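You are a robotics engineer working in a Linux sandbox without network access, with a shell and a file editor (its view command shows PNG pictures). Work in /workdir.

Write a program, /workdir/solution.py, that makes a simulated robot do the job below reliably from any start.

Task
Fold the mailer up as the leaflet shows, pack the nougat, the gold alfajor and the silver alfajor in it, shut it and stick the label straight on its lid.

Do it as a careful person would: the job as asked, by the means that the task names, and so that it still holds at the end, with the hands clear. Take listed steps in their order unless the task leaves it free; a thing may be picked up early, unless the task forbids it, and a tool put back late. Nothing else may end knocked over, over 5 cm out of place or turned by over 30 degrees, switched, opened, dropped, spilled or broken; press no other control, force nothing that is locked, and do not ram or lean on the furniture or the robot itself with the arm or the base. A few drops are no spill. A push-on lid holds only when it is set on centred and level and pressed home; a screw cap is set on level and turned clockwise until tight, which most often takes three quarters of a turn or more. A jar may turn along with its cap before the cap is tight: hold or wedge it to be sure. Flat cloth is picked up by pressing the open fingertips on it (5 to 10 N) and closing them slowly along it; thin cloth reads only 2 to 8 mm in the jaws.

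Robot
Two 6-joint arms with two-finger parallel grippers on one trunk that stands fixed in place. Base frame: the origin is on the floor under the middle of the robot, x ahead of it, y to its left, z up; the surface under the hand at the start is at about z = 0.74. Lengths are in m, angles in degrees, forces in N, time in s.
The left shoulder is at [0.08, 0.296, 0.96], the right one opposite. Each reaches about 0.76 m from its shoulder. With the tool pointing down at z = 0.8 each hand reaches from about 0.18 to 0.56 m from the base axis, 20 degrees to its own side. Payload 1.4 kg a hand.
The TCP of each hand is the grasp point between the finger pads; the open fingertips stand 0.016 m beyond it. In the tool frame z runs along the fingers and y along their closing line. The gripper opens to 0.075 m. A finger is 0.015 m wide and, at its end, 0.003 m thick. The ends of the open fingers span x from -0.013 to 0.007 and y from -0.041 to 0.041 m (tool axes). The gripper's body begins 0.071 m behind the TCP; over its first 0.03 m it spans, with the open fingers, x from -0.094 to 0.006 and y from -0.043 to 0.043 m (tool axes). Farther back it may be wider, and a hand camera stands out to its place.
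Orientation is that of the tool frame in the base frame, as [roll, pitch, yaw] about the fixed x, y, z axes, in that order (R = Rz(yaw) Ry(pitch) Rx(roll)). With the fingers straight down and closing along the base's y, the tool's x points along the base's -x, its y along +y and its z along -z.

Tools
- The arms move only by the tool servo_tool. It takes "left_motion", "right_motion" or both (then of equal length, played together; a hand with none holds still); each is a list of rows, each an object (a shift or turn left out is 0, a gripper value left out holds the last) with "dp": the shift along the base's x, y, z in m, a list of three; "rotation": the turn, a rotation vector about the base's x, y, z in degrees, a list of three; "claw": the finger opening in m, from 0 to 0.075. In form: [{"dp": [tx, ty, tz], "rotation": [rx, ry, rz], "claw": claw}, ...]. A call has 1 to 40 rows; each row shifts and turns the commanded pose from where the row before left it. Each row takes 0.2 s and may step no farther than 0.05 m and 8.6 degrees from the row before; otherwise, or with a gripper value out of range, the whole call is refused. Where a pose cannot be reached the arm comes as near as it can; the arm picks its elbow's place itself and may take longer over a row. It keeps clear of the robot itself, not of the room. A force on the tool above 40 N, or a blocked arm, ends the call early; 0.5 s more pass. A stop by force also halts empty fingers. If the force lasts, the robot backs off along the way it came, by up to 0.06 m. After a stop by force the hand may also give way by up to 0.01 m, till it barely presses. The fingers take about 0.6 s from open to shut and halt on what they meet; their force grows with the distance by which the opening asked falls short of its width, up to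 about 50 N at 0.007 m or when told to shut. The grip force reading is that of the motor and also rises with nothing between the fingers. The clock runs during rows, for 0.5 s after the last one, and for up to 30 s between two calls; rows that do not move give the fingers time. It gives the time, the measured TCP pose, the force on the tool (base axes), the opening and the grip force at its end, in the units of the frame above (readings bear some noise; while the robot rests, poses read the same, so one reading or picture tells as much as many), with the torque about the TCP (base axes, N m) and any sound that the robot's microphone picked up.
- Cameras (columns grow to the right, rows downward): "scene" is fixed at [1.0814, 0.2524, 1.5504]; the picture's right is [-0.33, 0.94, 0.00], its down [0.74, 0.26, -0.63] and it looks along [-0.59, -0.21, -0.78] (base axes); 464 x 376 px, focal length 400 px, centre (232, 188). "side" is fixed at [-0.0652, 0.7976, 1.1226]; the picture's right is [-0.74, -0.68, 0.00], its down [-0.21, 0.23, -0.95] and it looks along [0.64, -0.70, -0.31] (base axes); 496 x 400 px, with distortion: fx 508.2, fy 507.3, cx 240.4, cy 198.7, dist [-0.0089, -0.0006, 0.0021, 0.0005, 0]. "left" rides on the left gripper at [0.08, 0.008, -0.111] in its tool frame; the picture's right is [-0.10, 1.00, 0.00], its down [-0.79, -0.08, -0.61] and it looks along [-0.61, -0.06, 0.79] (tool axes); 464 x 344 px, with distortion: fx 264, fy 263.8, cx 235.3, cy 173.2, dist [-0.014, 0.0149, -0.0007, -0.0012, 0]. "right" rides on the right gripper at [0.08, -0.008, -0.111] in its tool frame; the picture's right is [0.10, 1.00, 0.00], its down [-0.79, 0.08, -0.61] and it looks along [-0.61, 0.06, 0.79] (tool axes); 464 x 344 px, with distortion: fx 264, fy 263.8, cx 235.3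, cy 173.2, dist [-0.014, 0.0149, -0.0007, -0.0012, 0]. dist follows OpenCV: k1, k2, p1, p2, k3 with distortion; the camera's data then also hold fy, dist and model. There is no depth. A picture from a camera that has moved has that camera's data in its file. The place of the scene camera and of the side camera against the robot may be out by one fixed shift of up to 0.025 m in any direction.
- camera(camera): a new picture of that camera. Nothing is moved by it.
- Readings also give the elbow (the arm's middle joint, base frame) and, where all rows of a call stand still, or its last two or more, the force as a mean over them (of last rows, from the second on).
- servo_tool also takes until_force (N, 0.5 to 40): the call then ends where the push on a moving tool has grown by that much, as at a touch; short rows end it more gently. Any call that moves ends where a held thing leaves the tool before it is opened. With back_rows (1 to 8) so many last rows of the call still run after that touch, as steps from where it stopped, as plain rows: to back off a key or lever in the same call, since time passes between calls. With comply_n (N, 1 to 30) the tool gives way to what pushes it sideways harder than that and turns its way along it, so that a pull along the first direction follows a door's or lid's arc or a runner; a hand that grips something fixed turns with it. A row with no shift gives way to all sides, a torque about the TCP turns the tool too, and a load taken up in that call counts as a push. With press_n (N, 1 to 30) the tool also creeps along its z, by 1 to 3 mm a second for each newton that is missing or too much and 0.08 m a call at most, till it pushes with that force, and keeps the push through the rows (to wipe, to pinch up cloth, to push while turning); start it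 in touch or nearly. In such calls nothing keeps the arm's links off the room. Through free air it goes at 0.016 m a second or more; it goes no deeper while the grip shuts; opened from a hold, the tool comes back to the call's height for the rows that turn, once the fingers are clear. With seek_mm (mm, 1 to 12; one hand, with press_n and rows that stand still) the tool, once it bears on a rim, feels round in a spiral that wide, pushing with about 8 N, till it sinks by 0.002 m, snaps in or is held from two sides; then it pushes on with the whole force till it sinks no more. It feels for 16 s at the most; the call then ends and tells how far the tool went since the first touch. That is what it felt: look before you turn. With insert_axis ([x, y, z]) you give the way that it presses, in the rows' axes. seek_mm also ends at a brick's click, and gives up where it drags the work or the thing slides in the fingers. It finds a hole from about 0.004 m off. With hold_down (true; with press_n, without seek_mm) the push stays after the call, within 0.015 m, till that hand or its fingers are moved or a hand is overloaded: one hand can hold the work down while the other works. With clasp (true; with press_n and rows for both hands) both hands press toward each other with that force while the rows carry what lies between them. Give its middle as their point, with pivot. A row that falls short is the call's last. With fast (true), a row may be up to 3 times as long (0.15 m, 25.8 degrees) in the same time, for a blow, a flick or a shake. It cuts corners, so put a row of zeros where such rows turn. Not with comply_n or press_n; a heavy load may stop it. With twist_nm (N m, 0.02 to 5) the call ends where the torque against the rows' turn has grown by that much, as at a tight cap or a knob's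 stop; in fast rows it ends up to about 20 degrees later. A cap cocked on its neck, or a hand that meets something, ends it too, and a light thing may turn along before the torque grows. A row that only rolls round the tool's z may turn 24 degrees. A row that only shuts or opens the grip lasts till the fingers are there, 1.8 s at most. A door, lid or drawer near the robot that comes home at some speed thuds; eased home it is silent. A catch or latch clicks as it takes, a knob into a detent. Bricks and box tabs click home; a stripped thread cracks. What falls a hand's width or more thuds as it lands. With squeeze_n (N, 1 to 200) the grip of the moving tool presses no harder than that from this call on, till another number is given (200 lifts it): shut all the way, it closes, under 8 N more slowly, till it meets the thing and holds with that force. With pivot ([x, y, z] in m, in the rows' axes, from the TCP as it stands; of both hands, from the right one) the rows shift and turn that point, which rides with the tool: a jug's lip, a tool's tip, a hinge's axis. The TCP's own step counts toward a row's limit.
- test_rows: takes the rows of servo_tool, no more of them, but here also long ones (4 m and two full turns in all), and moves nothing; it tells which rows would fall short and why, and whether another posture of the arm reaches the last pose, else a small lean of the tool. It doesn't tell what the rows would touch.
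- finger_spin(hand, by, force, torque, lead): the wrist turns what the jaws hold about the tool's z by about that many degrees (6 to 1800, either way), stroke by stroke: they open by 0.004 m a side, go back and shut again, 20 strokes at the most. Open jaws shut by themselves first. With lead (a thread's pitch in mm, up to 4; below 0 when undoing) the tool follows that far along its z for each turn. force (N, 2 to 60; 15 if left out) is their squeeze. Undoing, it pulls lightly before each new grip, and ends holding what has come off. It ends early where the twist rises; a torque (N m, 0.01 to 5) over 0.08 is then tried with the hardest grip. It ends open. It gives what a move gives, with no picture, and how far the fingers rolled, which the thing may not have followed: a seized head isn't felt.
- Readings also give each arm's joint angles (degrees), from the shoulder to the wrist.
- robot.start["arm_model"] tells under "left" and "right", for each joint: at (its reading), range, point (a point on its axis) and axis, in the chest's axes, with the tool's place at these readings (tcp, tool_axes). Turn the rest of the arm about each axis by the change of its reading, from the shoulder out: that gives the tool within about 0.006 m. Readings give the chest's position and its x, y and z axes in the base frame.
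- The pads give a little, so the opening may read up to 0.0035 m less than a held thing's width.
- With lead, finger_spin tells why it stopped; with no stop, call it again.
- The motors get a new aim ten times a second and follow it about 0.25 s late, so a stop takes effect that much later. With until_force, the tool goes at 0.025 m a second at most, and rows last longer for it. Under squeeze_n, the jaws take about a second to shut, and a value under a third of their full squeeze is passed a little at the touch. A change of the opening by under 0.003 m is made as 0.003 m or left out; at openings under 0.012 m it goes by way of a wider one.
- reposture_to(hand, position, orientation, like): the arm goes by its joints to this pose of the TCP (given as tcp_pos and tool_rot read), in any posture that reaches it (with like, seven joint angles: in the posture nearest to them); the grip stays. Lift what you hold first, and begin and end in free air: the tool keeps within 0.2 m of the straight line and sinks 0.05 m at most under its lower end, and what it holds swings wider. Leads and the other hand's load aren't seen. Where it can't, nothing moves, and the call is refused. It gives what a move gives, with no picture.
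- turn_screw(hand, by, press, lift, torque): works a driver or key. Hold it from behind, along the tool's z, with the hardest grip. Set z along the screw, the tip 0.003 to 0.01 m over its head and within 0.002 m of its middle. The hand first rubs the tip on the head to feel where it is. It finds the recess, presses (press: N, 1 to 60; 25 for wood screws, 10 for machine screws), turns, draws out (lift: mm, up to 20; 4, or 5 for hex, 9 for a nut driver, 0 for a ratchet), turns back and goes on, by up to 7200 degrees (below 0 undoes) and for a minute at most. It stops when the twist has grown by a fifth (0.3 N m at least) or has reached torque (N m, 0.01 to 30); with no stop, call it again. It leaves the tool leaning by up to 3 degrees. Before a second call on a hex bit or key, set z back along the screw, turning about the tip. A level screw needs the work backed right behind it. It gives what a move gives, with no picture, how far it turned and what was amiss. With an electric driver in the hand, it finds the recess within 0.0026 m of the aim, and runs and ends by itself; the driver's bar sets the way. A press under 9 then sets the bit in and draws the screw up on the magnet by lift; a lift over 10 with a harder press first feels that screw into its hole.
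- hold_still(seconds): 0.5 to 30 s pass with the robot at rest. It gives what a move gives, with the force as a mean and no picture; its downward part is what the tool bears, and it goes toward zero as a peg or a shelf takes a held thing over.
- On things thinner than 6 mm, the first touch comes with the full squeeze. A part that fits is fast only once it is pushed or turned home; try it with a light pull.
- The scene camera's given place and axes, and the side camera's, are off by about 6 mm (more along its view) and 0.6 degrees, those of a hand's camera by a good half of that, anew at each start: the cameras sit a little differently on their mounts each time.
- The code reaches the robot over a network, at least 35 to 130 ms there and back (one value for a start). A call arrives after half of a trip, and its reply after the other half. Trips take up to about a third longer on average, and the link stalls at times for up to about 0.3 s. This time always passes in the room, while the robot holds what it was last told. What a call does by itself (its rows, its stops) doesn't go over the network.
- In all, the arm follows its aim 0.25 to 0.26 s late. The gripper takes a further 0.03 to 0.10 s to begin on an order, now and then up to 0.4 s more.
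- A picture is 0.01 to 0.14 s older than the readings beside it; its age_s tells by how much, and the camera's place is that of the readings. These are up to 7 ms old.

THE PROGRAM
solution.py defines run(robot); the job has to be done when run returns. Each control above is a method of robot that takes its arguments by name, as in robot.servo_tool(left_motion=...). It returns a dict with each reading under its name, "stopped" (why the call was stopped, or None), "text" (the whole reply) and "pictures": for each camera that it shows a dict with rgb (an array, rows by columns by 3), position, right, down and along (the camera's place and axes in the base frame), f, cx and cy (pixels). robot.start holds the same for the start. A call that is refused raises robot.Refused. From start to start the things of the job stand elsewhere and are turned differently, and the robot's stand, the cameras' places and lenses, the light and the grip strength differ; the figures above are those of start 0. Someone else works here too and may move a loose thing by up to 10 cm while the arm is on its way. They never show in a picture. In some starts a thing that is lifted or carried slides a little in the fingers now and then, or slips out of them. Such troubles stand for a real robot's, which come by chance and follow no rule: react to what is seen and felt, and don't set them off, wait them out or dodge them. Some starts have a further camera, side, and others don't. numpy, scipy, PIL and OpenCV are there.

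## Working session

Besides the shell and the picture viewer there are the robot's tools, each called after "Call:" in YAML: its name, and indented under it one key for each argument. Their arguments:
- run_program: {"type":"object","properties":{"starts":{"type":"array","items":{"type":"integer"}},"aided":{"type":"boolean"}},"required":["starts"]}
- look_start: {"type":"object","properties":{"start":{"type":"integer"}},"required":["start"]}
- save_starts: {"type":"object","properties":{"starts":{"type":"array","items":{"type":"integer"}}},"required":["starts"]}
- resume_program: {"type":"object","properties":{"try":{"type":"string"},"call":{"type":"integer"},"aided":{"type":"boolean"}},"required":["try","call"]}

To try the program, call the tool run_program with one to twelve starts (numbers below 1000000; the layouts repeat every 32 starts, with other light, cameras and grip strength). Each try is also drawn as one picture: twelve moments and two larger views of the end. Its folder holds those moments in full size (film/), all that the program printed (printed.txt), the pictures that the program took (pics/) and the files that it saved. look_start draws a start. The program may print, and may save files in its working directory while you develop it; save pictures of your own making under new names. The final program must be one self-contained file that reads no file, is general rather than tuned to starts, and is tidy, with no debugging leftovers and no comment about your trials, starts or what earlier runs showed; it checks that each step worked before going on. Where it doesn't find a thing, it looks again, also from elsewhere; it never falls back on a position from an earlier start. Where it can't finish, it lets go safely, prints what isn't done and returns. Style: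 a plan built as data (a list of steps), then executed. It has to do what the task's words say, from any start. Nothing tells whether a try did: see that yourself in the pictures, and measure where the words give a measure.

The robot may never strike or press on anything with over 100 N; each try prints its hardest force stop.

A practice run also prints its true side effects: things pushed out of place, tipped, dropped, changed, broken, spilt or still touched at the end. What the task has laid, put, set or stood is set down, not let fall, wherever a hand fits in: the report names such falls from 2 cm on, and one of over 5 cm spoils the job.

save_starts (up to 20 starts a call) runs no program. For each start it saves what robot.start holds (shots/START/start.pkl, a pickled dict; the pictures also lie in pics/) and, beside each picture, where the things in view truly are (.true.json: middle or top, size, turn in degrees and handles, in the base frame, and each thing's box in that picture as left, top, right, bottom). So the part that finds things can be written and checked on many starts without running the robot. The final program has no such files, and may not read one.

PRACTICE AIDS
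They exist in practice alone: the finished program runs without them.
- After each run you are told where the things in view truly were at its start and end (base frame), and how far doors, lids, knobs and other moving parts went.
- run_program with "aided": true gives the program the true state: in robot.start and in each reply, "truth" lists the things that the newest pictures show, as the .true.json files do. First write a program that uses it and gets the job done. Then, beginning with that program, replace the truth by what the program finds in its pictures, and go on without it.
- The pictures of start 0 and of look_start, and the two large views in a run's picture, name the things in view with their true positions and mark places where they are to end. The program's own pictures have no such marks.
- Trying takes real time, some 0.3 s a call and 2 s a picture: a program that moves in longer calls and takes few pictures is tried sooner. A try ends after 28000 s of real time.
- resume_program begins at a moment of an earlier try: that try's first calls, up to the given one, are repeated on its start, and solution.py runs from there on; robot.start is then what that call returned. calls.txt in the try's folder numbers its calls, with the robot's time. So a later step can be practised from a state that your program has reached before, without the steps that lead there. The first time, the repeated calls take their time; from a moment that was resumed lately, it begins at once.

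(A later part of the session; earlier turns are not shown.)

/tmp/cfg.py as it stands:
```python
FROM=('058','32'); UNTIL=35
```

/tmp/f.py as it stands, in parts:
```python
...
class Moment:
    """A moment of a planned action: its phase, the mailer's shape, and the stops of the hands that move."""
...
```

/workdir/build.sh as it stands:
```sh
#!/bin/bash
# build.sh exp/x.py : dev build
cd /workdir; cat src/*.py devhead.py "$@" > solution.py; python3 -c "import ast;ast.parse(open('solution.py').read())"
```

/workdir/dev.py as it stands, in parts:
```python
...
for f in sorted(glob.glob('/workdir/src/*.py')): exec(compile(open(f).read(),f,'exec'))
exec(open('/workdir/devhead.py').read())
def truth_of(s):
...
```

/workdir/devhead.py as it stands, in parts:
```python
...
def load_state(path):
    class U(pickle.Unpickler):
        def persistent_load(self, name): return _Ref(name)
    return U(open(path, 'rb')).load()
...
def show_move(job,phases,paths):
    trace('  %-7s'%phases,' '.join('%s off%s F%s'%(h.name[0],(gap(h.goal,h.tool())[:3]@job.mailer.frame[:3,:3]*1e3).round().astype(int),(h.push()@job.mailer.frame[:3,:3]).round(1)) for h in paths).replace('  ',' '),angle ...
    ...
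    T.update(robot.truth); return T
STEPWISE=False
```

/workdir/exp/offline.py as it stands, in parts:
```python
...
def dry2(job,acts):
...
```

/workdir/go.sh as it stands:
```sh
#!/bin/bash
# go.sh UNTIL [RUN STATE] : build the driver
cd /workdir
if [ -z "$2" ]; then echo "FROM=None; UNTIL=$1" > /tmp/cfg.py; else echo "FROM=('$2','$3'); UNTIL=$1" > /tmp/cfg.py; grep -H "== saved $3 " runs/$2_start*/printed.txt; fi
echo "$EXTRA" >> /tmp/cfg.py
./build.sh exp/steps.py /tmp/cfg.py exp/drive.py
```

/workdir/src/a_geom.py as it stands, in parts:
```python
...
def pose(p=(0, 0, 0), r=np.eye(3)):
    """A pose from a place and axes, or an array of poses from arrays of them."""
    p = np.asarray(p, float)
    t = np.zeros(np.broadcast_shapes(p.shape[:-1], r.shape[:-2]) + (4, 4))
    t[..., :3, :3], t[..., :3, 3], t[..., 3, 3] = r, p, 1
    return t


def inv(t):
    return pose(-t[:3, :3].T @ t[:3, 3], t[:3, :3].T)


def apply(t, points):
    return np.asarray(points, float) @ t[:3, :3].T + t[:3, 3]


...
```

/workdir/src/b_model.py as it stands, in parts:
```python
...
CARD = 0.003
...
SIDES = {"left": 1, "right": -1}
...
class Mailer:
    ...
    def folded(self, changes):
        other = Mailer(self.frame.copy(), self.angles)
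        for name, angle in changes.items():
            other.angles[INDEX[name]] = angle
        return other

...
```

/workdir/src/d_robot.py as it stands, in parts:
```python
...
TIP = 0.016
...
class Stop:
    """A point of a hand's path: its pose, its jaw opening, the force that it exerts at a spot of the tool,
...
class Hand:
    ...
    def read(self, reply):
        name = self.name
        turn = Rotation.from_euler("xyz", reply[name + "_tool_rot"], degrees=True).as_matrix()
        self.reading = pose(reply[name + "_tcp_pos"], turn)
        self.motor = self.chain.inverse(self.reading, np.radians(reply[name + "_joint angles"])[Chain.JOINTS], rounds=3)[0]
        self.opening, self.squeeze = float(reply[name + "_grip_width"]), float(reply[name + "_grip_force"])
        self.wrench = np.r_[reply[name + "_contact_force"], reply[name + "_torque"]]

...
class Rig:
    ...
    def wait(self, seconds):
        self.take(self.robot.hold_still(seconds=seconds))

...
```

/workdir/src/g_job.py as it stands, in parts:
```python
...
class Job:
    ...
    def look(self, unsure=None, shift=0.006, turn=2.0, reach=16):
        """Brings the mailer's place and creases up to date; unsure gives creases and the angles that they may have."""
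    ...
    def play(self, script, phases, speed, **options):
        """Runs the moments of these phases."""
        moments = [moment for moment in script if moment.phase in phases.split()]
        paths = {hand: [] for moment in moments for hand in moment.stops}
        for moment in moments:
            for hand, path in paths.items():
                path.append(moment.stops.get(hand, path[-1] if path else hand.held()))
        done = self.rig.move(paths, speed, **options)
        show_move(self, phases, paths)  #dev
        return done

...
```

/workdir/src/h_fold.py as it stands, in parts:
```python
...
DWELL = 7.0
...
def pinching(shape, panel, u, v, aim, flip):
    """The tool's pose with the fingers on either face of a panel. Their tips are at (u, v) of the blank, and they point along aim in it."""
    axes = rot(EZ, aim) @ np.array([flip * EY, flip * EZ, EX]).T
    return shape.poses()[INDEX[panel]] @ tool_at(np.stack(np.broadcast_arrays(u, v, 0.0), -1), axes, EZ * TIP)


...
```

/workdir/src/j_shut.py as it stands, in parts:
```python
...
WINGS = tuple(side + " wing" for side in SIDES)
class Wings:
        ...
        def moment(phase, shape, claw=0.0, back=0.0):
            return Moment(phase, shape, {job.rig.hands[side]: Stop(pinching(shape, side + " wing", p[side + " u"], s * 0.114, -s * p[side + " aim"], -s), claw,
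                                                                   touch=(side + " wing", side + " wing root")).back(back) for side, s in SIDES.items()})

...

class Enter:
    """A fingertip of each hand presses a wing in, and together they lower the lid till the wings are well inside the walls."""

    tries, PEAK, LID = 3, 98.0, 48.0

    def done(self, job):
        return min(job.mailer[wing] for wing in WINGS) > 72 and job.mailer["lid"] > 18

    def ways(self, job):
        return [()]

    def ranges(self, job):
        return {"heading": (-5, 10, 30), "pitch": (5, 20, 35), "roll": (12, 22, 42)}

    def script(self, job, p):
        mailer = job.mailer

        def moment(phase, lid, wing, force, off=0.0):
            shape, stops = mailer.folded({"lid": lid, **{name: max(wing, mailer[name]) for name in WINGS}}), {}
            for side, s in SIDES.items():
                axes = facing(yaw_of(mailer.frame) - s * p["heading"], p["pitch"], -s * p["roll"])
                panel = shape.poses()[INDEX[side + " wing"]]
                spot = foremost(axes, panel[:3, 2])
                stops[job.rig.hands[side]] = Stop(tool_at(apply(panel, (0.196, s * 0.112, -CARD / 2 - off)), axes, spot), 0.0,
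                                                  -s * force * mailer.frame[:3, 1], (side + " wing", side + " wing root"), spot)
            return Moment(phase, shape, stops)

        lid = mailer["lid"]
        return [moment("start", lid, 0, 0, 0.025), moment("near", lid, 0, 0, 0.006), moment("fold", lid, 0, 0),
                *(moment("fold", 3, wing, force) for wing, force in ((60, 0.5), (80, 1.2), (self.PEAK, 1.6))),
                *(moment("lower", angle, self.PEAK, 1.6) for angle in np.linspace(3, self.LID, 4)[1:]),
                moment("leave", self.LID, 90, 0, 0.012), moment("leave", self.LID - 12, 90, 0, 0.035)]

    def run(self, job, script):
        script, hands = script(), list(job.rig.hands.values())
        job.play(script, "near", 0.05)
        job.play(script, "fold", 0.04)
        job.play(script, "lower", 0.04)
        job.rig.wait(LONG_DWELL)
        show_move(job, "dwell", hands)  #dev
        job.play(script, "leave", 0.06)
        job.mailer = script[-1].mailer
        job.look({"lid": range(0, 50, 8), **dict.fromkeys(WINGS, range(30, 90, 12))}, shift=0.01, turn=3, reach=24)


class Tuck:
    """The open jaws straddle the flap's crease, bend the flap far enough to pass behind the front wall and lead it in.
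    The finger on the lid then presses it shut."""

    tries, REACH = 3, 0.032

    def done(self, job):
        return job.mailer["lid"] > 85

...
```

View /workdir/v/m.png

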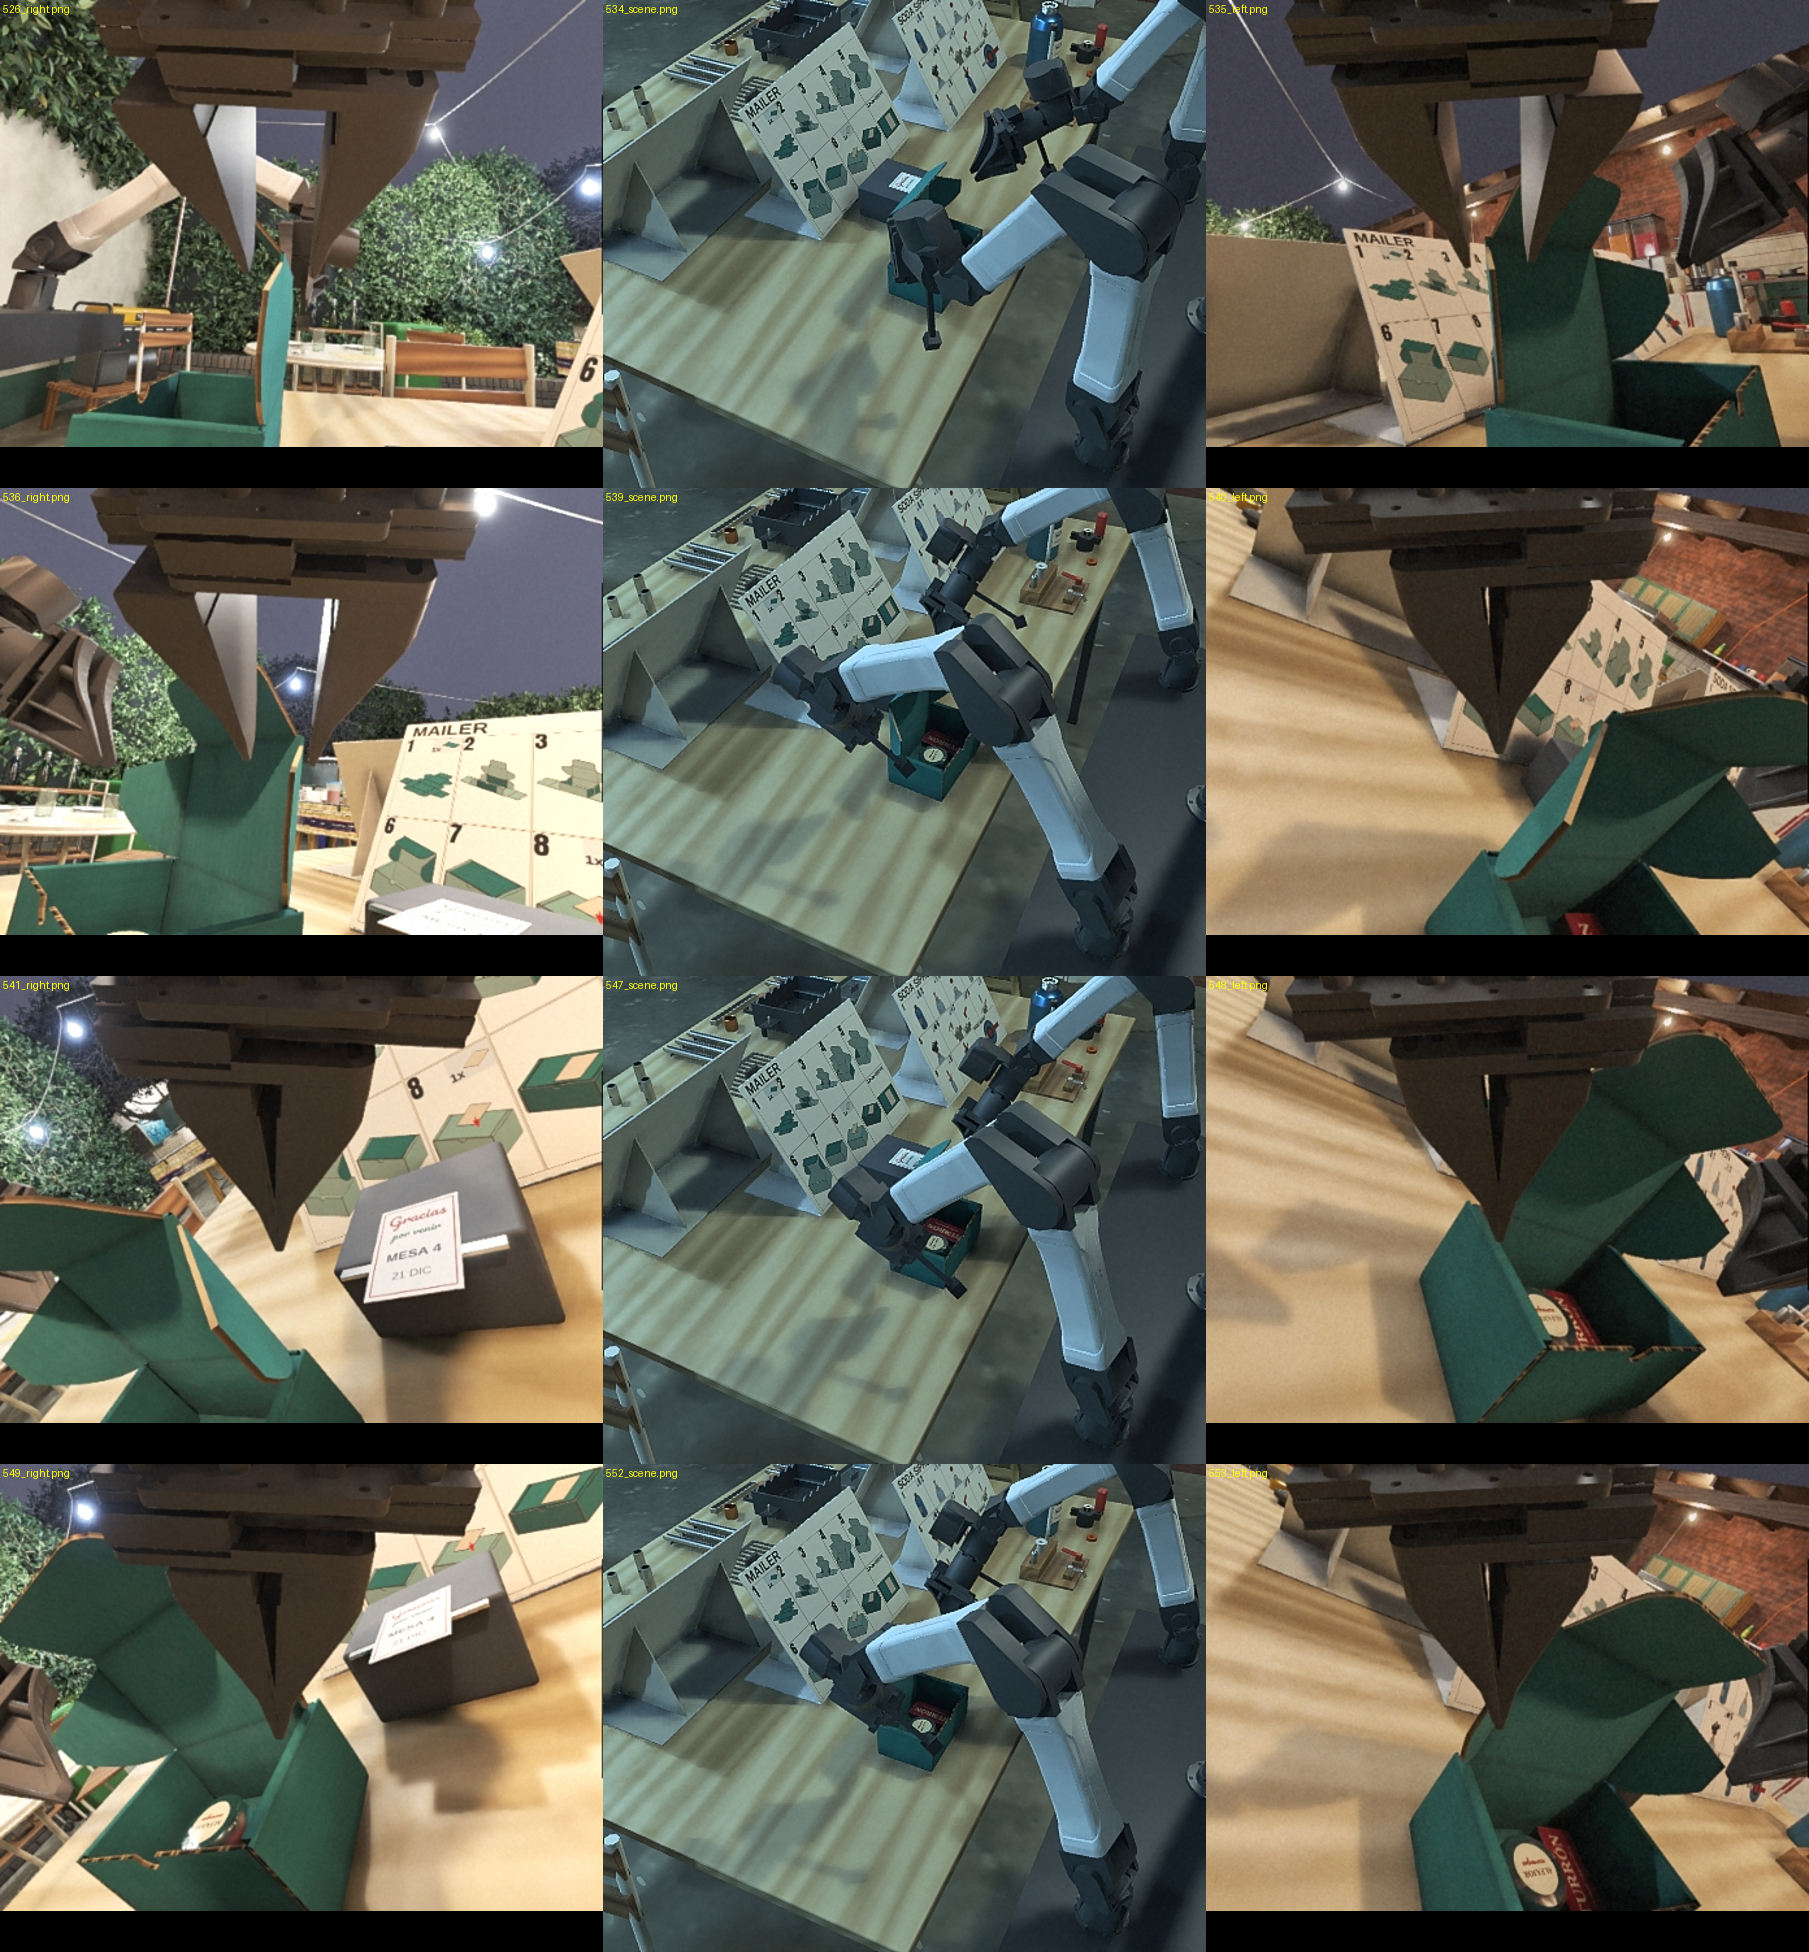

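```bash
cd /workdir
python3 - <<'E'
s=open('src/g_job.py').read()
s=s.replace('''        moments = [moment for moment in script if moment.phase in phases.split()]
''','''        moments = [moment for moment in script if moment.phase in phases.split()]
        if phases in STEPWISE and len(moments) > 1:  #dev
            return all([self.play([moment], phases, speed, **options) for moment in moments])  #dev
''')
open('src/g_job.py','w').write(s)
s=open('devhead.py').read()
s=s.replace("STEPWISE=False","STEPWISE=()")
open('devhead.py','w').write(s)
s=open('src/j_shut.py').read()
s=s.replace("((60, 0.5), (80, 1.2), (self.PEAK, 1.6))","((60, 0.7), (80, 2), (self.PEAK, 3))").replace("self.PEAK, 1.6) for angle in np.linspace(3, self.LID, 4)","self.PEAK, 3) for angle in np.linspace(3, self.LID, 7)")
open('src/j_shut.py','w').write(s)
E
EXTRA='STEPWISE=("lower","bend","enter","shut"); Enter.tries=Tuck.tries=1' ./go.sh 35 059 33
```

```text
runs/059_start14/printed.txt:== saved 33 call 472 sim 978 real 152 {'servo_tool': [7, 43, 0, 962], 'camera': [6, 5, 6, 0], 'hold_still': [2, 20, 0, 16]}
```

Call:
resume_program:
  try: "059_start14"
  call: 472
  aided: true

```text
start 14: the program ran to its end; ended at 1047 s after 18 calls; force stops 0; side effects: none; picture: runs/060_start14/film.png
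truly, at the start (base frame, m): mailer middle [0.456, 0.097, 0.741], turned -85.0 degrees; nougat middle [0.643, 0.29, 0.748], turned -30.0 degrees; mailer inside top [0.46, 0.097, 0.743], turned -85.0 degrees; gold alfajor middle [0.465, -0.243, 0.749], turned -52.0 degrees; silver alfajor middle [0.514, -0.333, 0.749], turned 104.0 degrees; label middle [0.549, -0.16, 0.815], turned -93.0 degrees; mailer front wall middle [0.366, 0.089, 0.741], turned to -0.0 degrees (shut 90.0, open 0.0); mailer left front ear middle [0.358, 0.193, 0.741], turned to -0.0 degrees (shut 90.0, open 0.0); mailer right inner wall middle [0.473, -0.102, 0.741], turned to 0.0 degrees (shut 90.0, open 0.0); mailer left outer wall middle [0.445, 0.216, 0.741], turned to -0.0 degrees (shut 90.0, open 0.0); mailer right front ear middle [0.376, -0.015, 0.741], turned to -0.0 degrees (shut 90.0, open 0.0); mailer right wall top middle [0.469, -0.063, 0.741], turned to 0.0 degrees (shut 90.0, open 0.0); mailer left wall top middle [0.442, 0.256, 0.741], turned to 0.0 degrees (shut 90.0, open 0.0); mailer right outer wall middle [0.466, -0.023, 0.741], turned to -0.0 degrees (shut 90.0, open 0.0); mailer left inner wall middle [0.439, 0.295, 0.741], turned to 0.0 degrees (shut 90.0, open 0.0); label feeder middle [0.59, -0.163, 0.777], turned -93.0 degrees
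truly, at the end (base frame, m): mailer middle [0.434, -0.011, 0.741], turned -93.0 degrees; nougat middle [0.434, -0.055, 0.751], turned -7.0 degrees; silver alfajor middle [0.431, 0.006, 0.77], turned 91.0 degrees; label middle [0.549, -0.16, 0.815], turned -93.0 degrees; mailer left wall top middle [0.438, 0.069, 0.815], turned to 90.1 degrees (shut 90.0, open 0.0); mailer left lid wing middle [0.469, 0.074, 0.866], turned to 55.4 degrees (shut 90.0, open 0.0); mailer right lid wing middle [0.46, -0.1, 0.866], turned to 55.6 degrees (shut 90.0, open 0.0); mailer right wall top middle [0.43, -0.092, 0.815], turned to 88.7 degrees (shut 90.0, open 0.0); mailer left front ear middle [0.408, 0.07, 0.777], turned to 89.5 degrees (shut 90.0, open 0.0); mailer left outer wall middle [0.438, 0.072, 0.778], turned to 89.6 degrees (shut 90.0, open 0.0); mailer right front ear middle [0.4, -0.09, 0.777], turned to 89.5 degrees (shut 90.0, open 0.0); mailer left inner wall middle [0.438, 0.065, 0.779], turned to 89.4 degrees (shut 90.0, open 0.0); mailer right outer wall middle [0.43, -0.095, 0.778], turned to 89.6 degrees (shut 90.0, open 0.0); mailer right inner wall middle [0.43, -0.088, 0.779], turned to 90.7 degrees (shut 90.0, open 0.0); mailer left back ear middle [0.468, 0.067, 0.777], turned to 89.5 degrees (shut 90.0, open 0.0); mailer lid middle [0.487, -0.014, 0.867], turned to 1.3 degrees (shut 90.0, open 0.0)
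truly, parts that move: mailer front wall turns from 90 (shut) to 0 (open) degrees: -0 at the start, -0 to 89.6 on the way, 89.6 at the end; mailer left front ear turns from 90 (shut) to 0 (open) degrees: -0 at the start, -0 to 89.5 on the way, 89.5 at the end; mailer right inner wall turns from 90 (shut) to 0 (open) degrees: 0 at the start, 0 to 90.7 on the way, 90.7 at the end; mailer left outer wall turns from 90 (shut) to 0 (open) degrees: -0 at the start, -0 to 89.6 on the way, 89.6 at the end; mailer right front ear turns from 90 (shut) to 0 (open) degrees: -0 at the start, -0 to 89.5 on the way, 89.5 at the end; mailer right wall top turns from 90 (shut) to 0 (open) degrees: 0 at the start, 0 to 88.8 on the way, 88.7 at the end; mailer left wall top turns from 90 (shut) to 0 (open) degrees: 0 at the start, 0 to 90.1 on the way, 90.1 at the end; mailer right outer wall turns from 90 (shut) to 0 (open) degrees: -0 at the start, -0 to 89.6 on the way, 89.6 at the end
PLAN Enter  [] cost 0.36 worst 0.06 1 heading=1.52 pitch=20.9 roll=37.8 call 472
  look [(147, 159), (116, 139), (99, 123)] err -0.4 -2.1 -0.6 flap 48/44 Llidw 45/47 Rt 86/89 Rlidw 44/48
  near    l off[-2 1 1] F[ 0.5 -0.8 -0.8] r off[-2 -1 0] F[ 0.4 0.6 -0.5] Llidw47 lid-1 Rlidw48 flap44 M[0.432, -0.01, 0.741] -3
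  fold    l off[ 0 -2 3] F[ 0.3 -3. -0.6] r off[0 3 3] F[ 0.  2.6 -0.7] Llidw98 lid4 Rlidw99 flap44 M[0.428, -0.011, 0.741] -3
  lower   l off[-1 -3 3] F[ 0.1 -2.4 -0.4] r off[-1 4 4] F[ 0.2 2.4 -0.7] Llidw98 lid3 Rlidw99 flap45 M[0.428, -0.011, 0.741] -3
  lower   l off[ 0 -3 4] F[ 0.2 -2.5 -0.7] r off[-2 5 5] F[ 0.4 2.3 -0.8] Llidw97 lid1 Rlidw98 flap45 M[0.428, -0.011, 0.741] -3
  lower   l off[ 0 -5 4] F[ 0.1 -1.9 -0.4] r off[-2 5 5] F[ 0.4 2.1 -0.9] Llidw98 lid2 Rlidw97 flap45 M[0.428, -0.011, 0.741] -3
  lower   l off[-1 -6 4] F[-0.2 -1.2 -0.2] r off[-3 7 6] F[ 0.2 1.6 -0.9] Llidw95 lid2 Rlidw95 flap45 M[0.428, -0.011, 0.741] -3
  lower   l off[-2 -4 5] F[ 0.3 -2.5 -1.1] r off[-3 7 7] F[ 0.6 1.9 -1.2] Llidw90 lid4 Rlidw91 M[0.43, -0.011, 0.741] -3
  lower   l off[-1 -4 4] F[ 0.4 -2.5 -1.2] r off[-1 7 7] F[ 0.8 2.2 -1.2] Llidw84 lid2 Rlidw86 M[0.434, -0.011, 0.741] -3
  dwell   l off[-1 -5 3] F[-0.3 -1.5 -0.4] r off[-2 7 5] F[ 0.5 1.7 -0.7] Llidw84 lid2 Rlidw85 M[0.434, -0.011, 0.741] -3
  leave   l off[-1 -1 2] F[ 0.3 -0.1 -0.6] r off[-2 0 1] F[ 0.4 0.5 -0.4] Llidw55 lid1 Rlidw56 M[0.434, -0.011, 0.741] -3
  look [(99, 141), (204, 255), (178, 220)] err 0.5 -1.0 0.2 lid 6/1 flap 46/? Lo 95/90 Llidw 74/55 Rlidw 76/56
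UNFINISHED 33 not done
```

```bash
cd /workdir
python3 - <<'E'
s=open('src/j_shut.py').read()
a=s.index('class Enter:'); b=s.index('class Tuck:')
new='''class Enter:
    """From either side, a fingertip presses the wing in while the other finger gets behind the lid.
    The hands then lower the lid till the wings are well inside the walls."""

    tries, PEAK, LID, REACH = 3, 106.0, 42.0, 0.04

    def done(self, job):
        return min(job.mailer[wing] for wing in WINGS) > 72 and job.mailer["lid"] > 18

    def ways(self, job):
        return [()]

    def ranges(self, job):
        return {"aim": (95, 115, 135)}

    def script(self, job, p):
        mailer = job.mailer

        def moment(phase, lid, wing, force, off=0.0, behind=0.008):
            shape, stops = mailer.folded({"lid": lid, **{name: max(wing, mailer[name]) for name in WINGS}}), {}
            for side, s in SIDES.items():
                angle = math.radians(shape[side + " wing"])
                v = 0.0723 + self.REACH * math.cos(angle) + CARD / 2 * math.sin(angle) + off
                fore, rear = self.REACH * math.sin(angle), -CARD / 2 - behind
                tool = pinching(shape, "lid", 0.196, s * v, -s * p["aim"], -s) @ pose((-0.007, -s * (fore + rear) / 2, 0))
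                stops[job.rig.hands[side]] = Stop(tool, fore - rear, -s * force * mailer.frame[:3, 1], ("lid", side + " wing", side + " wing root"))
            return Moment(phase, shape, stops)

        lid = mailer["lid"]
        return [moment("start", lid, 0, 0, 0.04), moment("near", lid, 0, 0, 0.008), moment("fold", lid, 0, 0),
                *(moment("fold", 2, wing, force) for wing, force in ((65, 0.7), (85, 1.5), (self.PEAK, 2))),
                *(moment("lower", angle, self.PEAK, 2, 0, 0) for angle in np.linspace(2, self.LID, 5)),
                moment("leave", self.LID, 90, 0, 0.012, 0.004), moment("leave", self.LID, 90, 0, 0.04, 0.004)]

    def run(self, job, script):
        script, hands = script(), list(job.rig.hands.values())
        job.play(script, "near", 0.06)
        job.play(script, "fold", 0.04)
        job.play(script, "lower", 0.06)
        job.rig.wait(DWELL)
        show_move(job, "dwell", hands)  #dev
        job.play(script, "leave", 0.06)
        job.mailer = script[-1].mailer
        job.look({"lid": range(0, 50, 8), **dict.fromkeys(WINGS, range(30, 90, 12))}, shift=0.01, turn=3, reach=24)


'''
s=s[:a]+new+s[b:]
open('src/j_shut.py','w').write(s)
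E
cat > exp/s2.py <<'E'
exec(open('/workdir/exp/offline.py').read().split("if __name__")[0])
d=load_state('/workdir/runs/059_start14/state_33.pkl'); job=d['obj']
for m in Enter().script(job,{'aim':115})[::3]:
    s=m.stops[job.rig.left]; print(m.phase,[apply(inv(job.mailer.frame)@s.tool,(0.007,k*s.claw/2,TIP)) for k in (1,-1)])
dry2(job,[Enter(),Tuck()])
E
python3 exp/s2.py
```

```text
start [array([0.0646, 0.1408, 0.1419]), array([0.026 , 0.1408, 0.1422])]
fold [array([0.0622, 0.0906, 0.1422]), array([0.0164, 0.0906, 0.141 ])]
lower [array([0.0542, 0.0627, 0.142 ]), array([0.0142, 0.0627, 0.1409])]
lower [array([0.0196, 0.0627, 0.1325]), array([-0.0145,  0.0627,  0.1116])]
leave [array([0.0127, 0.1138, 0.1282]), array([-0.0213,  0.1138,  0.098 ])]
PLAN Enter  [] cost 2.77 worst 0.57 1 aim=110 call 0
PLAN Tuck  ['right', 1] cost 0.16 worst 0.05 1 v=-0.000606 pitch=25.6 call 0
```

```bash
cd /workdir && ls && wc -l src/*.py exp/steps.py exp/drive.py devhead.py && cat go.sh && cat exp/steps.py exp/drive.py
```

```text
build.sh
dev.py
devhead.py
exp
go.sh
lay.py
mont.py
pics
runs
shots
solution.py
src
start0
up.py
v
   187 src/a_geom.py
   143 src/b_model.py
   314 src/c_vision.py
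   298 src/d_robot.py
   100 src/e_calib.py
   184 src/f_plan.py
   115 src/g_job.py
   478 src/h_fold.py
   138 src/i_pack.py
   215 src/j_shut.py
    16 exp/steps.py
    24 exp/drive.py
   119 devhead.py
  2331 total
#!/bin/bash
# go.sh UNTIL [RUN STATE] : build the driver
cd /workdir
if [ -z "$2" ]; then echo "FROM=None; UNTIL=$1" > /tmp/cfg.py; else echo "FROM=('$2','$3'); UNTIL=$1" > /tmp/cfg.py; grep -H "== saved $3 " runs/$2_start*/printed.txt; fi
echo "$EXTRA" >> /tmp/cfg.py
./build.sh exp/steps.py /tmp/cfg.py exp/drive.py
def span(side,*values): return sorted(SIDES[side]*v for v in values)
ON_BASE=Press("base",(-0.03,0.04),(-0.2,0.2))
def front_ear(side): return Carry(side+" front ear",None,((-0.108,-0.102,-0.095),span(side,0.1,0.108,0.118)),span(side,-50,0,20),(0,25),{side+" front ear":FULL_FOLD},72,ON_BASE)
def back_ear(side): return [Pry(side+" back ear",None,(0.075,0.085,0.098),(56,46,38),40),
   Carry(side+" back ear",None,((0.075,0.088,0.105),span(side,0.095,0.1,0.105)),span(side,-135,-90,-45),(22,32),{side+" back ear":FULL_FOLD},72)]
def by_ear(side,peak,enough,keep): return Carry(side+" back ear",side,((0.085,0.095,0.105),span(side,0.098,0.103,0.11)),span(side,-150,-45),(0,),{"back":peak,side+" back ear":88},enough,keep=keep)
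def pack(name,side,place): return [Drag(name,side),Pick(name,side),Put(name,side,place)]
def steps(near,far): return [Slide(),
       Pry("front",None,(0.025,0.04,0.06),(48,40,32),33),
       Carry("front",None,((-0.1,-0.09,-0.08),(-0.06,0.06)),(-50,0,50),(22,32),{"front":FULL_FOLD},72),
       front_ear("left"),front_ear("right"),*back_ear(far),*back_ear(near),
       Hold(far,Press("base",(-0.04,0.03),span(far,0.14,0.22))),by_ear(near,62,22,False),by_ear(near,91,80,True),Release(far),Roll(far),Release(near),Keep(far),Roll(near),Shift(far),Release(far),
       *pack('nougat','left',(0.004,-0.036,0)),*pack('gold alfajor','right',(0.004,0.022,0)),*pack('silver alfajor','right',(0.004,0.022,0.018)),Keep('right',(-0.025,-0.015,0),(30,45,55),[Flap.PEAK]),Shift('right'),Flap(),Release('right'),Wings(),Enter(),Tuck()
       ]
def steps_of(job): return steps(*(("left","right") if job.mailer.frame[1,3]>0.0 else ("right","left")))
TRIES=1
TRIES=1

FORCE=globals().get('FORCE',())
def run(robot):
    if FROM is None:
        rig=Rig(Counted(robot)); job=Job(rig); T=all_truth(rig.robot)
        job.mailer=calibrate(rig); true_fixtures(job,T); save(job,'0'); first=0
    else:
        job=load(robot,'/workdir/runs/%s_start%d/state_%s.pkl'%(FROM[0],start_number(),FROM[1])); first=int(FROM[1])
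    job.edge=job.mailer.frame[0,3]-EDGES[start_number()%32] if not hasattr(job,'edge') else job.edge
    if not hasattr(job,'sides'): job.sides=('left','right') if job.mailer.frame[1,3]>0 else ('right','left')
    if globals().get('ANCHOR'): job.rig.anchor(job.rig.right)
    STEPS=steps(*job.sides)
    for k in range(first,min(UNTIL,len(STEPS))):
        WATCH[:]=[getattr(STEPS[k],'name','')]
        try:
            for attempt in range(1 if isinstance(STEPS[k],Roll) else getattr(STEPS[k],'tries',TRIES)):
                if not (k in FORCE and attempt==0) and STEPS[k].done(job): break
                STEPS[k].perform(job) if hasattr(STEPS[k],'perform') else job.perform(STEPS[k])
            if not STEPS[k].done(job): raise Unfinished('not done')
        except Unfinished as e: print('UNFINISHED',k,e); break
        save(job,str(k+1))

EDGES=[.112,.112,.104,.1,.11,.132,.126,.18,.166,.166,.202,.146,.206,.118,.162,.116,.13,.148,.13,.1,.106,.148,.132,.134,.178,.152,.136,.138,.19,.13,.124,.142]
```

```bash
cd /workdir && cat src/j_shut.py
```

```text
# ---------------------------------------------------------------- shutting the lid

LONG_DWELL = 14.0


class Shift:
    """The hand that keeps hold of the finished box takes it to where both hands can work on it."""

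    tries = 2

    def __init__(self, side):
        self.side = side

    def done(self, job):
        off = gap(job.mailer.frame, job.place_for_box())
        return np.linalg.norm(off[:3]) < 0.015 and abs(off[5]) < 0.08

    def perform(self, job):
        hand, motion = job.rig.hands[self.side], job.place_for_box() @ inv(job.mailer.frame)
        held, before = hand.held(), hand.tool()
        light = held.but(force=NO_FORCE)
        job.rig.move({hand: [light, light.but(EZ * 0.003), light.carried(motion).but(EZ * 0.003), light.carried(motion), held.carried(motion)]}, 0.08, jaws=False)
        job.follow(hand.tool() @ inv(before))
        job.look(shift=0.015, turn=4, reach=32)


class Flap:
    """Creases the tuck flap in a pinch from the side. The lid leans back meanwhile, which leaves the wrist more of a turn."""

    tries, PEAK, OPENING = 3, {"lid": -11.0, "flap": 98.0}, 0.026

    def done(self, job):
        return job.mailer["flap"] > 45

    def ways(self, job):
        return [(job.other(job.kept[0]), flip) for flip in (1, -1)]

    def ranges(self, job, hand, flip):
        return {"u": (0.272, 0.28, 0.284), "v": (-0.045, 0.045), "aim": (110, 250)}

    def script(self, job, p, hand, flip):
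        mailer = job.mailer
        peak, rest = mailer.folded(self.PEAK), mailer.folded({"lid": 0, "flap": set_after(self.PEAK["flap"])})

        def grip(shape, claw=0.0):
            return Stop(pinching(shape, "flap", p["u"], p["v"], p["aim"], flip), claw, touch=("flap",))

        around, loose = grip(mailer, self.OPENING), grip(rest, self.OPENING)
        return [Moment("start", mailer, {hand: around.back(0.04)}), Moment("around", mailer, {hand: around}), Moment("shut", mailer, {hand: grip(mailer)}),
                *(Moment("fold", shape, {hand: grip(shape)}) for shape in shapes_between(mailer, peak, 28)),
                *(Moment("ease", shape, {hand: grip(shape)}) for shape in shapes_between(peak, rest, 28)),
                Moment("leave", rest, {hand: loose}), Moment("leave", rest, {hand: loose.back(0.04)})]

    def run(self, job, script, hand, flip):
        script, rig = script(), job.rig
        job.play(script, "around", 0.06)
        job.play(script, "shut", 0.02)
        rig.grip(hand, 0.0)
        trace("  opening", hand.opening)  #dev
        if 0.001 < hand.opening < 0.005:
            job.play(script, "fold", 0.08)
            rig.wait(LONG_DWELL)
            show_move(job, "dwell", [hand])  #dev
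            job.play(script, "ease", 0.1)
            rig.grip(hand, self.OPENING)
            job.play(script, "leave", 0.08)
            job.mailer = script[-1].mailer
        else:
            rig.move({hand: [stop_of(script, "around", hand), script[0].stops[hand]]}, 0.08)
        job.look({"flap": range(0, 90, 10), "lid": range(-10, 40, 8)}, shift=0.01, turn=3, reach=24)


WINGS = tuple(side + " wing" for side in SIDES)


class Wings:
    """Each hand pinches a wing, and together they crease them."""

    tries, PEAK, OPENING = 3, 85.0, 0.024

    def done(self, job):
        return min(job.mailer[wing] for wing in WINGS) > 30

    def ways(self, job):
        return [()]

    def ranges(self, job):
        return {side + " " + name: span for side in SIDES for name, span in {"u": (0.185, 0.19, 0.196), "aim": (105, 170)}.items()}

    def script(self, job, p):
        mailer = job.mailer

        def moment(phase, shape, claw=0.0, back=0.0):
            return Moment(phase, shape, {job.rig.hands[side]: Stop(pinching(shape, side + " wing", p[side + " u"], s * 0.114, -s * p[side + " aim"], -s), claw,
                                                                   touch=(side + " wing", side + " wing root")).back(back) for side, s in SIDES.items()})

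        peak, rest = (mailer.folded({"lid": 0, **dict.fromkeys(WINGS, angle)}) for angle in (self.PEAK, set_after(self.PEAK)))
        return [moment("start", mailer, self.OPENING, 0.04), moment("around", mailer, self.OPENING), moment("shut", mailer),
                *(moment("fold", shape) for shape in shapes_between(mailer, peak, 50)), *(moment("ease", shape) for shape in shapes_between(peak, rest, 50)),
                moment("leave", rest, self.OPENING), moment("leave", rest, self.OPENING, 0.04)]

    def run(self, job, script):
        script, rig, hands = script(), job.rig, list(job.rig.hands.values())
        job.play(script, "around", 0.06)
        job.play(script, "shut", 0.02)
        rig.wait(0.6)
        trace("  opening", [hand.opening for hand in hands])  #dev
        if all(0.001 < hand.opening < 0.005 for hand in hands):
            job.play(script, "fold", 0.08)
            rig.wait(LONG_DWELL)
            show_move(job, "dwell", hands)  #dev
            job.play(script, "ease", 0.1)
            job.play(script, "leave", 0.05)
            job.mailer = script[-1].mailer
        else:
            rig.move({hand: [stop_of(script, "around", hand), script[0].stops[hand]] for hand in hands}, 0.08)
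        job.look(dict.fromkeys(WINGS, range(0, 70, 10)), shift=0.01, turn=3, reach=24)


class Enter:
    """From either side, a fingertip presses the wing in while the other finger gets behind the lid.
    The hands then lower the lid till the wings are well inside the walls."""

    tries, PEAK, LID, REACH = 3, 106.0, 42.0, 0.04

    def done(self, job):
        return min(job.mailer[wing] for wing in WINGS) > 72 and job.mailer["lid"] > 18

    def ways(self, job):
        return [()]

    def ranges(self, job):
        return {"aim": (95, 115, 135)}

    def script(self, job, p):
        mailer = job.mailer

        def moment(phase, lid, wing, force, off=0.0, behind=0.008):
            shape, stops = mailer.folded({"lid": lid, **{name: max(wing, mailer[name]) for name in WINGS}}), {}
            for side, s in SIDES.items():
                angle = math.radians(shape[side + " wing"])
                v = 0.0723 + self.REACH * math.cos(angle) + CARD / 2 * math.sin(angle) + off
                fore, rear = self.REACH * math.sin(angle), -CARD / 2 - behind
                tool = pinching(shape, "lid", 0.196, s * v, -s * p["aim"], -s) @ pose((-0.007, -s * (fore + rear) / 2, 0))
                stops[job.rig.hands[side]] = Stop(tool, fore - rear, -s * force * mailer.frame[:3, 1], ("lid", side + " wing", side + " wing root"))
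            return Moment(phase, shape, stops)

        lid = mailer["lid"]
        return [moment("start", lid, 0, 0, 0.04), moment("near", lid, 0, 0, 0.008), moment("fold", lid, 0, 0),
                *(moment("fold", 2, wing, force) for wing, force in ((65, 0.7), (85, 1.5), (self.PEAK, 2))),
                *(moment("lower", angle, self.PEAK, 2, 0, 0) for angle in np.linspace(2, self.LID, 5)),
                moment("leave", self.LID, 90, 0, 0.012, 0.004), moment("leave", self.LID, 90, 0, 0.04, 0.004)]

    def run(self, job, script):
        script, hands = script(), list(job.rig.hands.values())
        job.play(script, "near", 0.06)
        job.play(script, "fold", 0.04)
        job.play(script, "lower", 0.06)
        job.rig.wait(DWELL)
        show_move(job, "dwell", hands)  #dev
        job.play(script, "leave", 0.06)
        job.mailer = script[-1].mailer
        job.look({"lid": range(0, 50, 8), **dict.fromkeys(WINGS, range(30, 90, 12))}, shift=0.01, turn=3, reach=24)


class Tuck:
    """The open jaws straddle the flap's crease, bend the flap far enough to pass behind the front wall and lead it in.
    The finger on the lid then presses it shut."""

    tries, REACH = 3, 0.032

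    def done(self, job):
        return job.mailer["lid"] > 85

    def ways(self, job):
        return [(hand, -hand.side) for hand in hands_for(job, None)]

    def ranges(self, job, hand, flip):
        return {"v": (-0.02, 0, 0.02), "pitch": (0, 10, 40)}

    def script(self, job, p, hand, flip):
        mailer = job.mailer

        def moment(phase, lid, flap, force, off=0.0, level=False):
            shape = mailer.folded({"lid": lid, "flap": flap})
            rear, fore = (apply(inv(mailer.frame), shape.point(panel, FLAP_HINGE + k * self.REACH, 0, -CARD / 2 - off)) for panel, k in (("lid", -1), ("flap", 1)))
            if level:
                fore = rear + vec(-0.07, 0, 0.004)
            rear[2] = max(rear[2], fore[2] - 0.2 * (rear[0] - fore[0]))
            across = rear - fore
            axes = rot(EY, -math.degrees(math.atan2(across[2], across[0]))) @ facing(90 * flip, p["pitch"])
            tool = tool_at((rear + fore) / 2 + scaled(p["v"], EY), axes, vec(0.006, 0, TIP))
            return Moment(phase, shape, {hand: Stop(mailer.frame @ tool, np.linalg.norm(across), -force * EZ, ("lid", "flap", "front"))})

        lid, flap = mailer["lid"], mailer["flap"]
        near, shut = moment("near", lid, flap, 0, 0.005), moment("shut", 90, 90, 8, level=True)
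        return [Moment("start", mailer, {hand: near.stops[hand].back(0.035)}), near, moment("bend", lid, flap, 0.5), moment("bend", max(lid, 40), flap + 15, 1.0),
                moment("bend", max(lid, 44), 95, 1.0), moment("bend", max(lid, 44), 120, 1.0), moment("enter", 55, 118, 1.0), moment("enter", 63, 112, 1.0), moment("enter", 70, 105, 1.0),
                moment("shut", 70, 98, 1.0, level=True), moment("shut", 82, 92, 2.0, level=True), shut,
                Moment("leave", shut.mailer, {hand: shut.stops[hand].but(force=NO_FORCE)}), Moment("leave", shut.mailer, {hand: shut.stops[hand].but(EZ * 0.06, force=NO_FORCE)})]

    def run(self, job, script, hand, flip):
        script = script()
        job.play(script, "near", 0.05)
        job.rig.settle([hand], 0.001, 2)
        job.play(script, "bend", 0.02)
        job.play(script, "enter", 0.03)
        job.play(script, "shut", 0.04)
        job.rig.wait(DWELL)
        show_move(job, "dwell", [hand])  #dev
        job.play(script, "leave", 0.06)
        job.mailer = script[-1].mailer
        job.look({"lid": range(30, 90, 8), "flap": range(50, 100, 10)}, shift=0.01, turn=3, reach=24)
```

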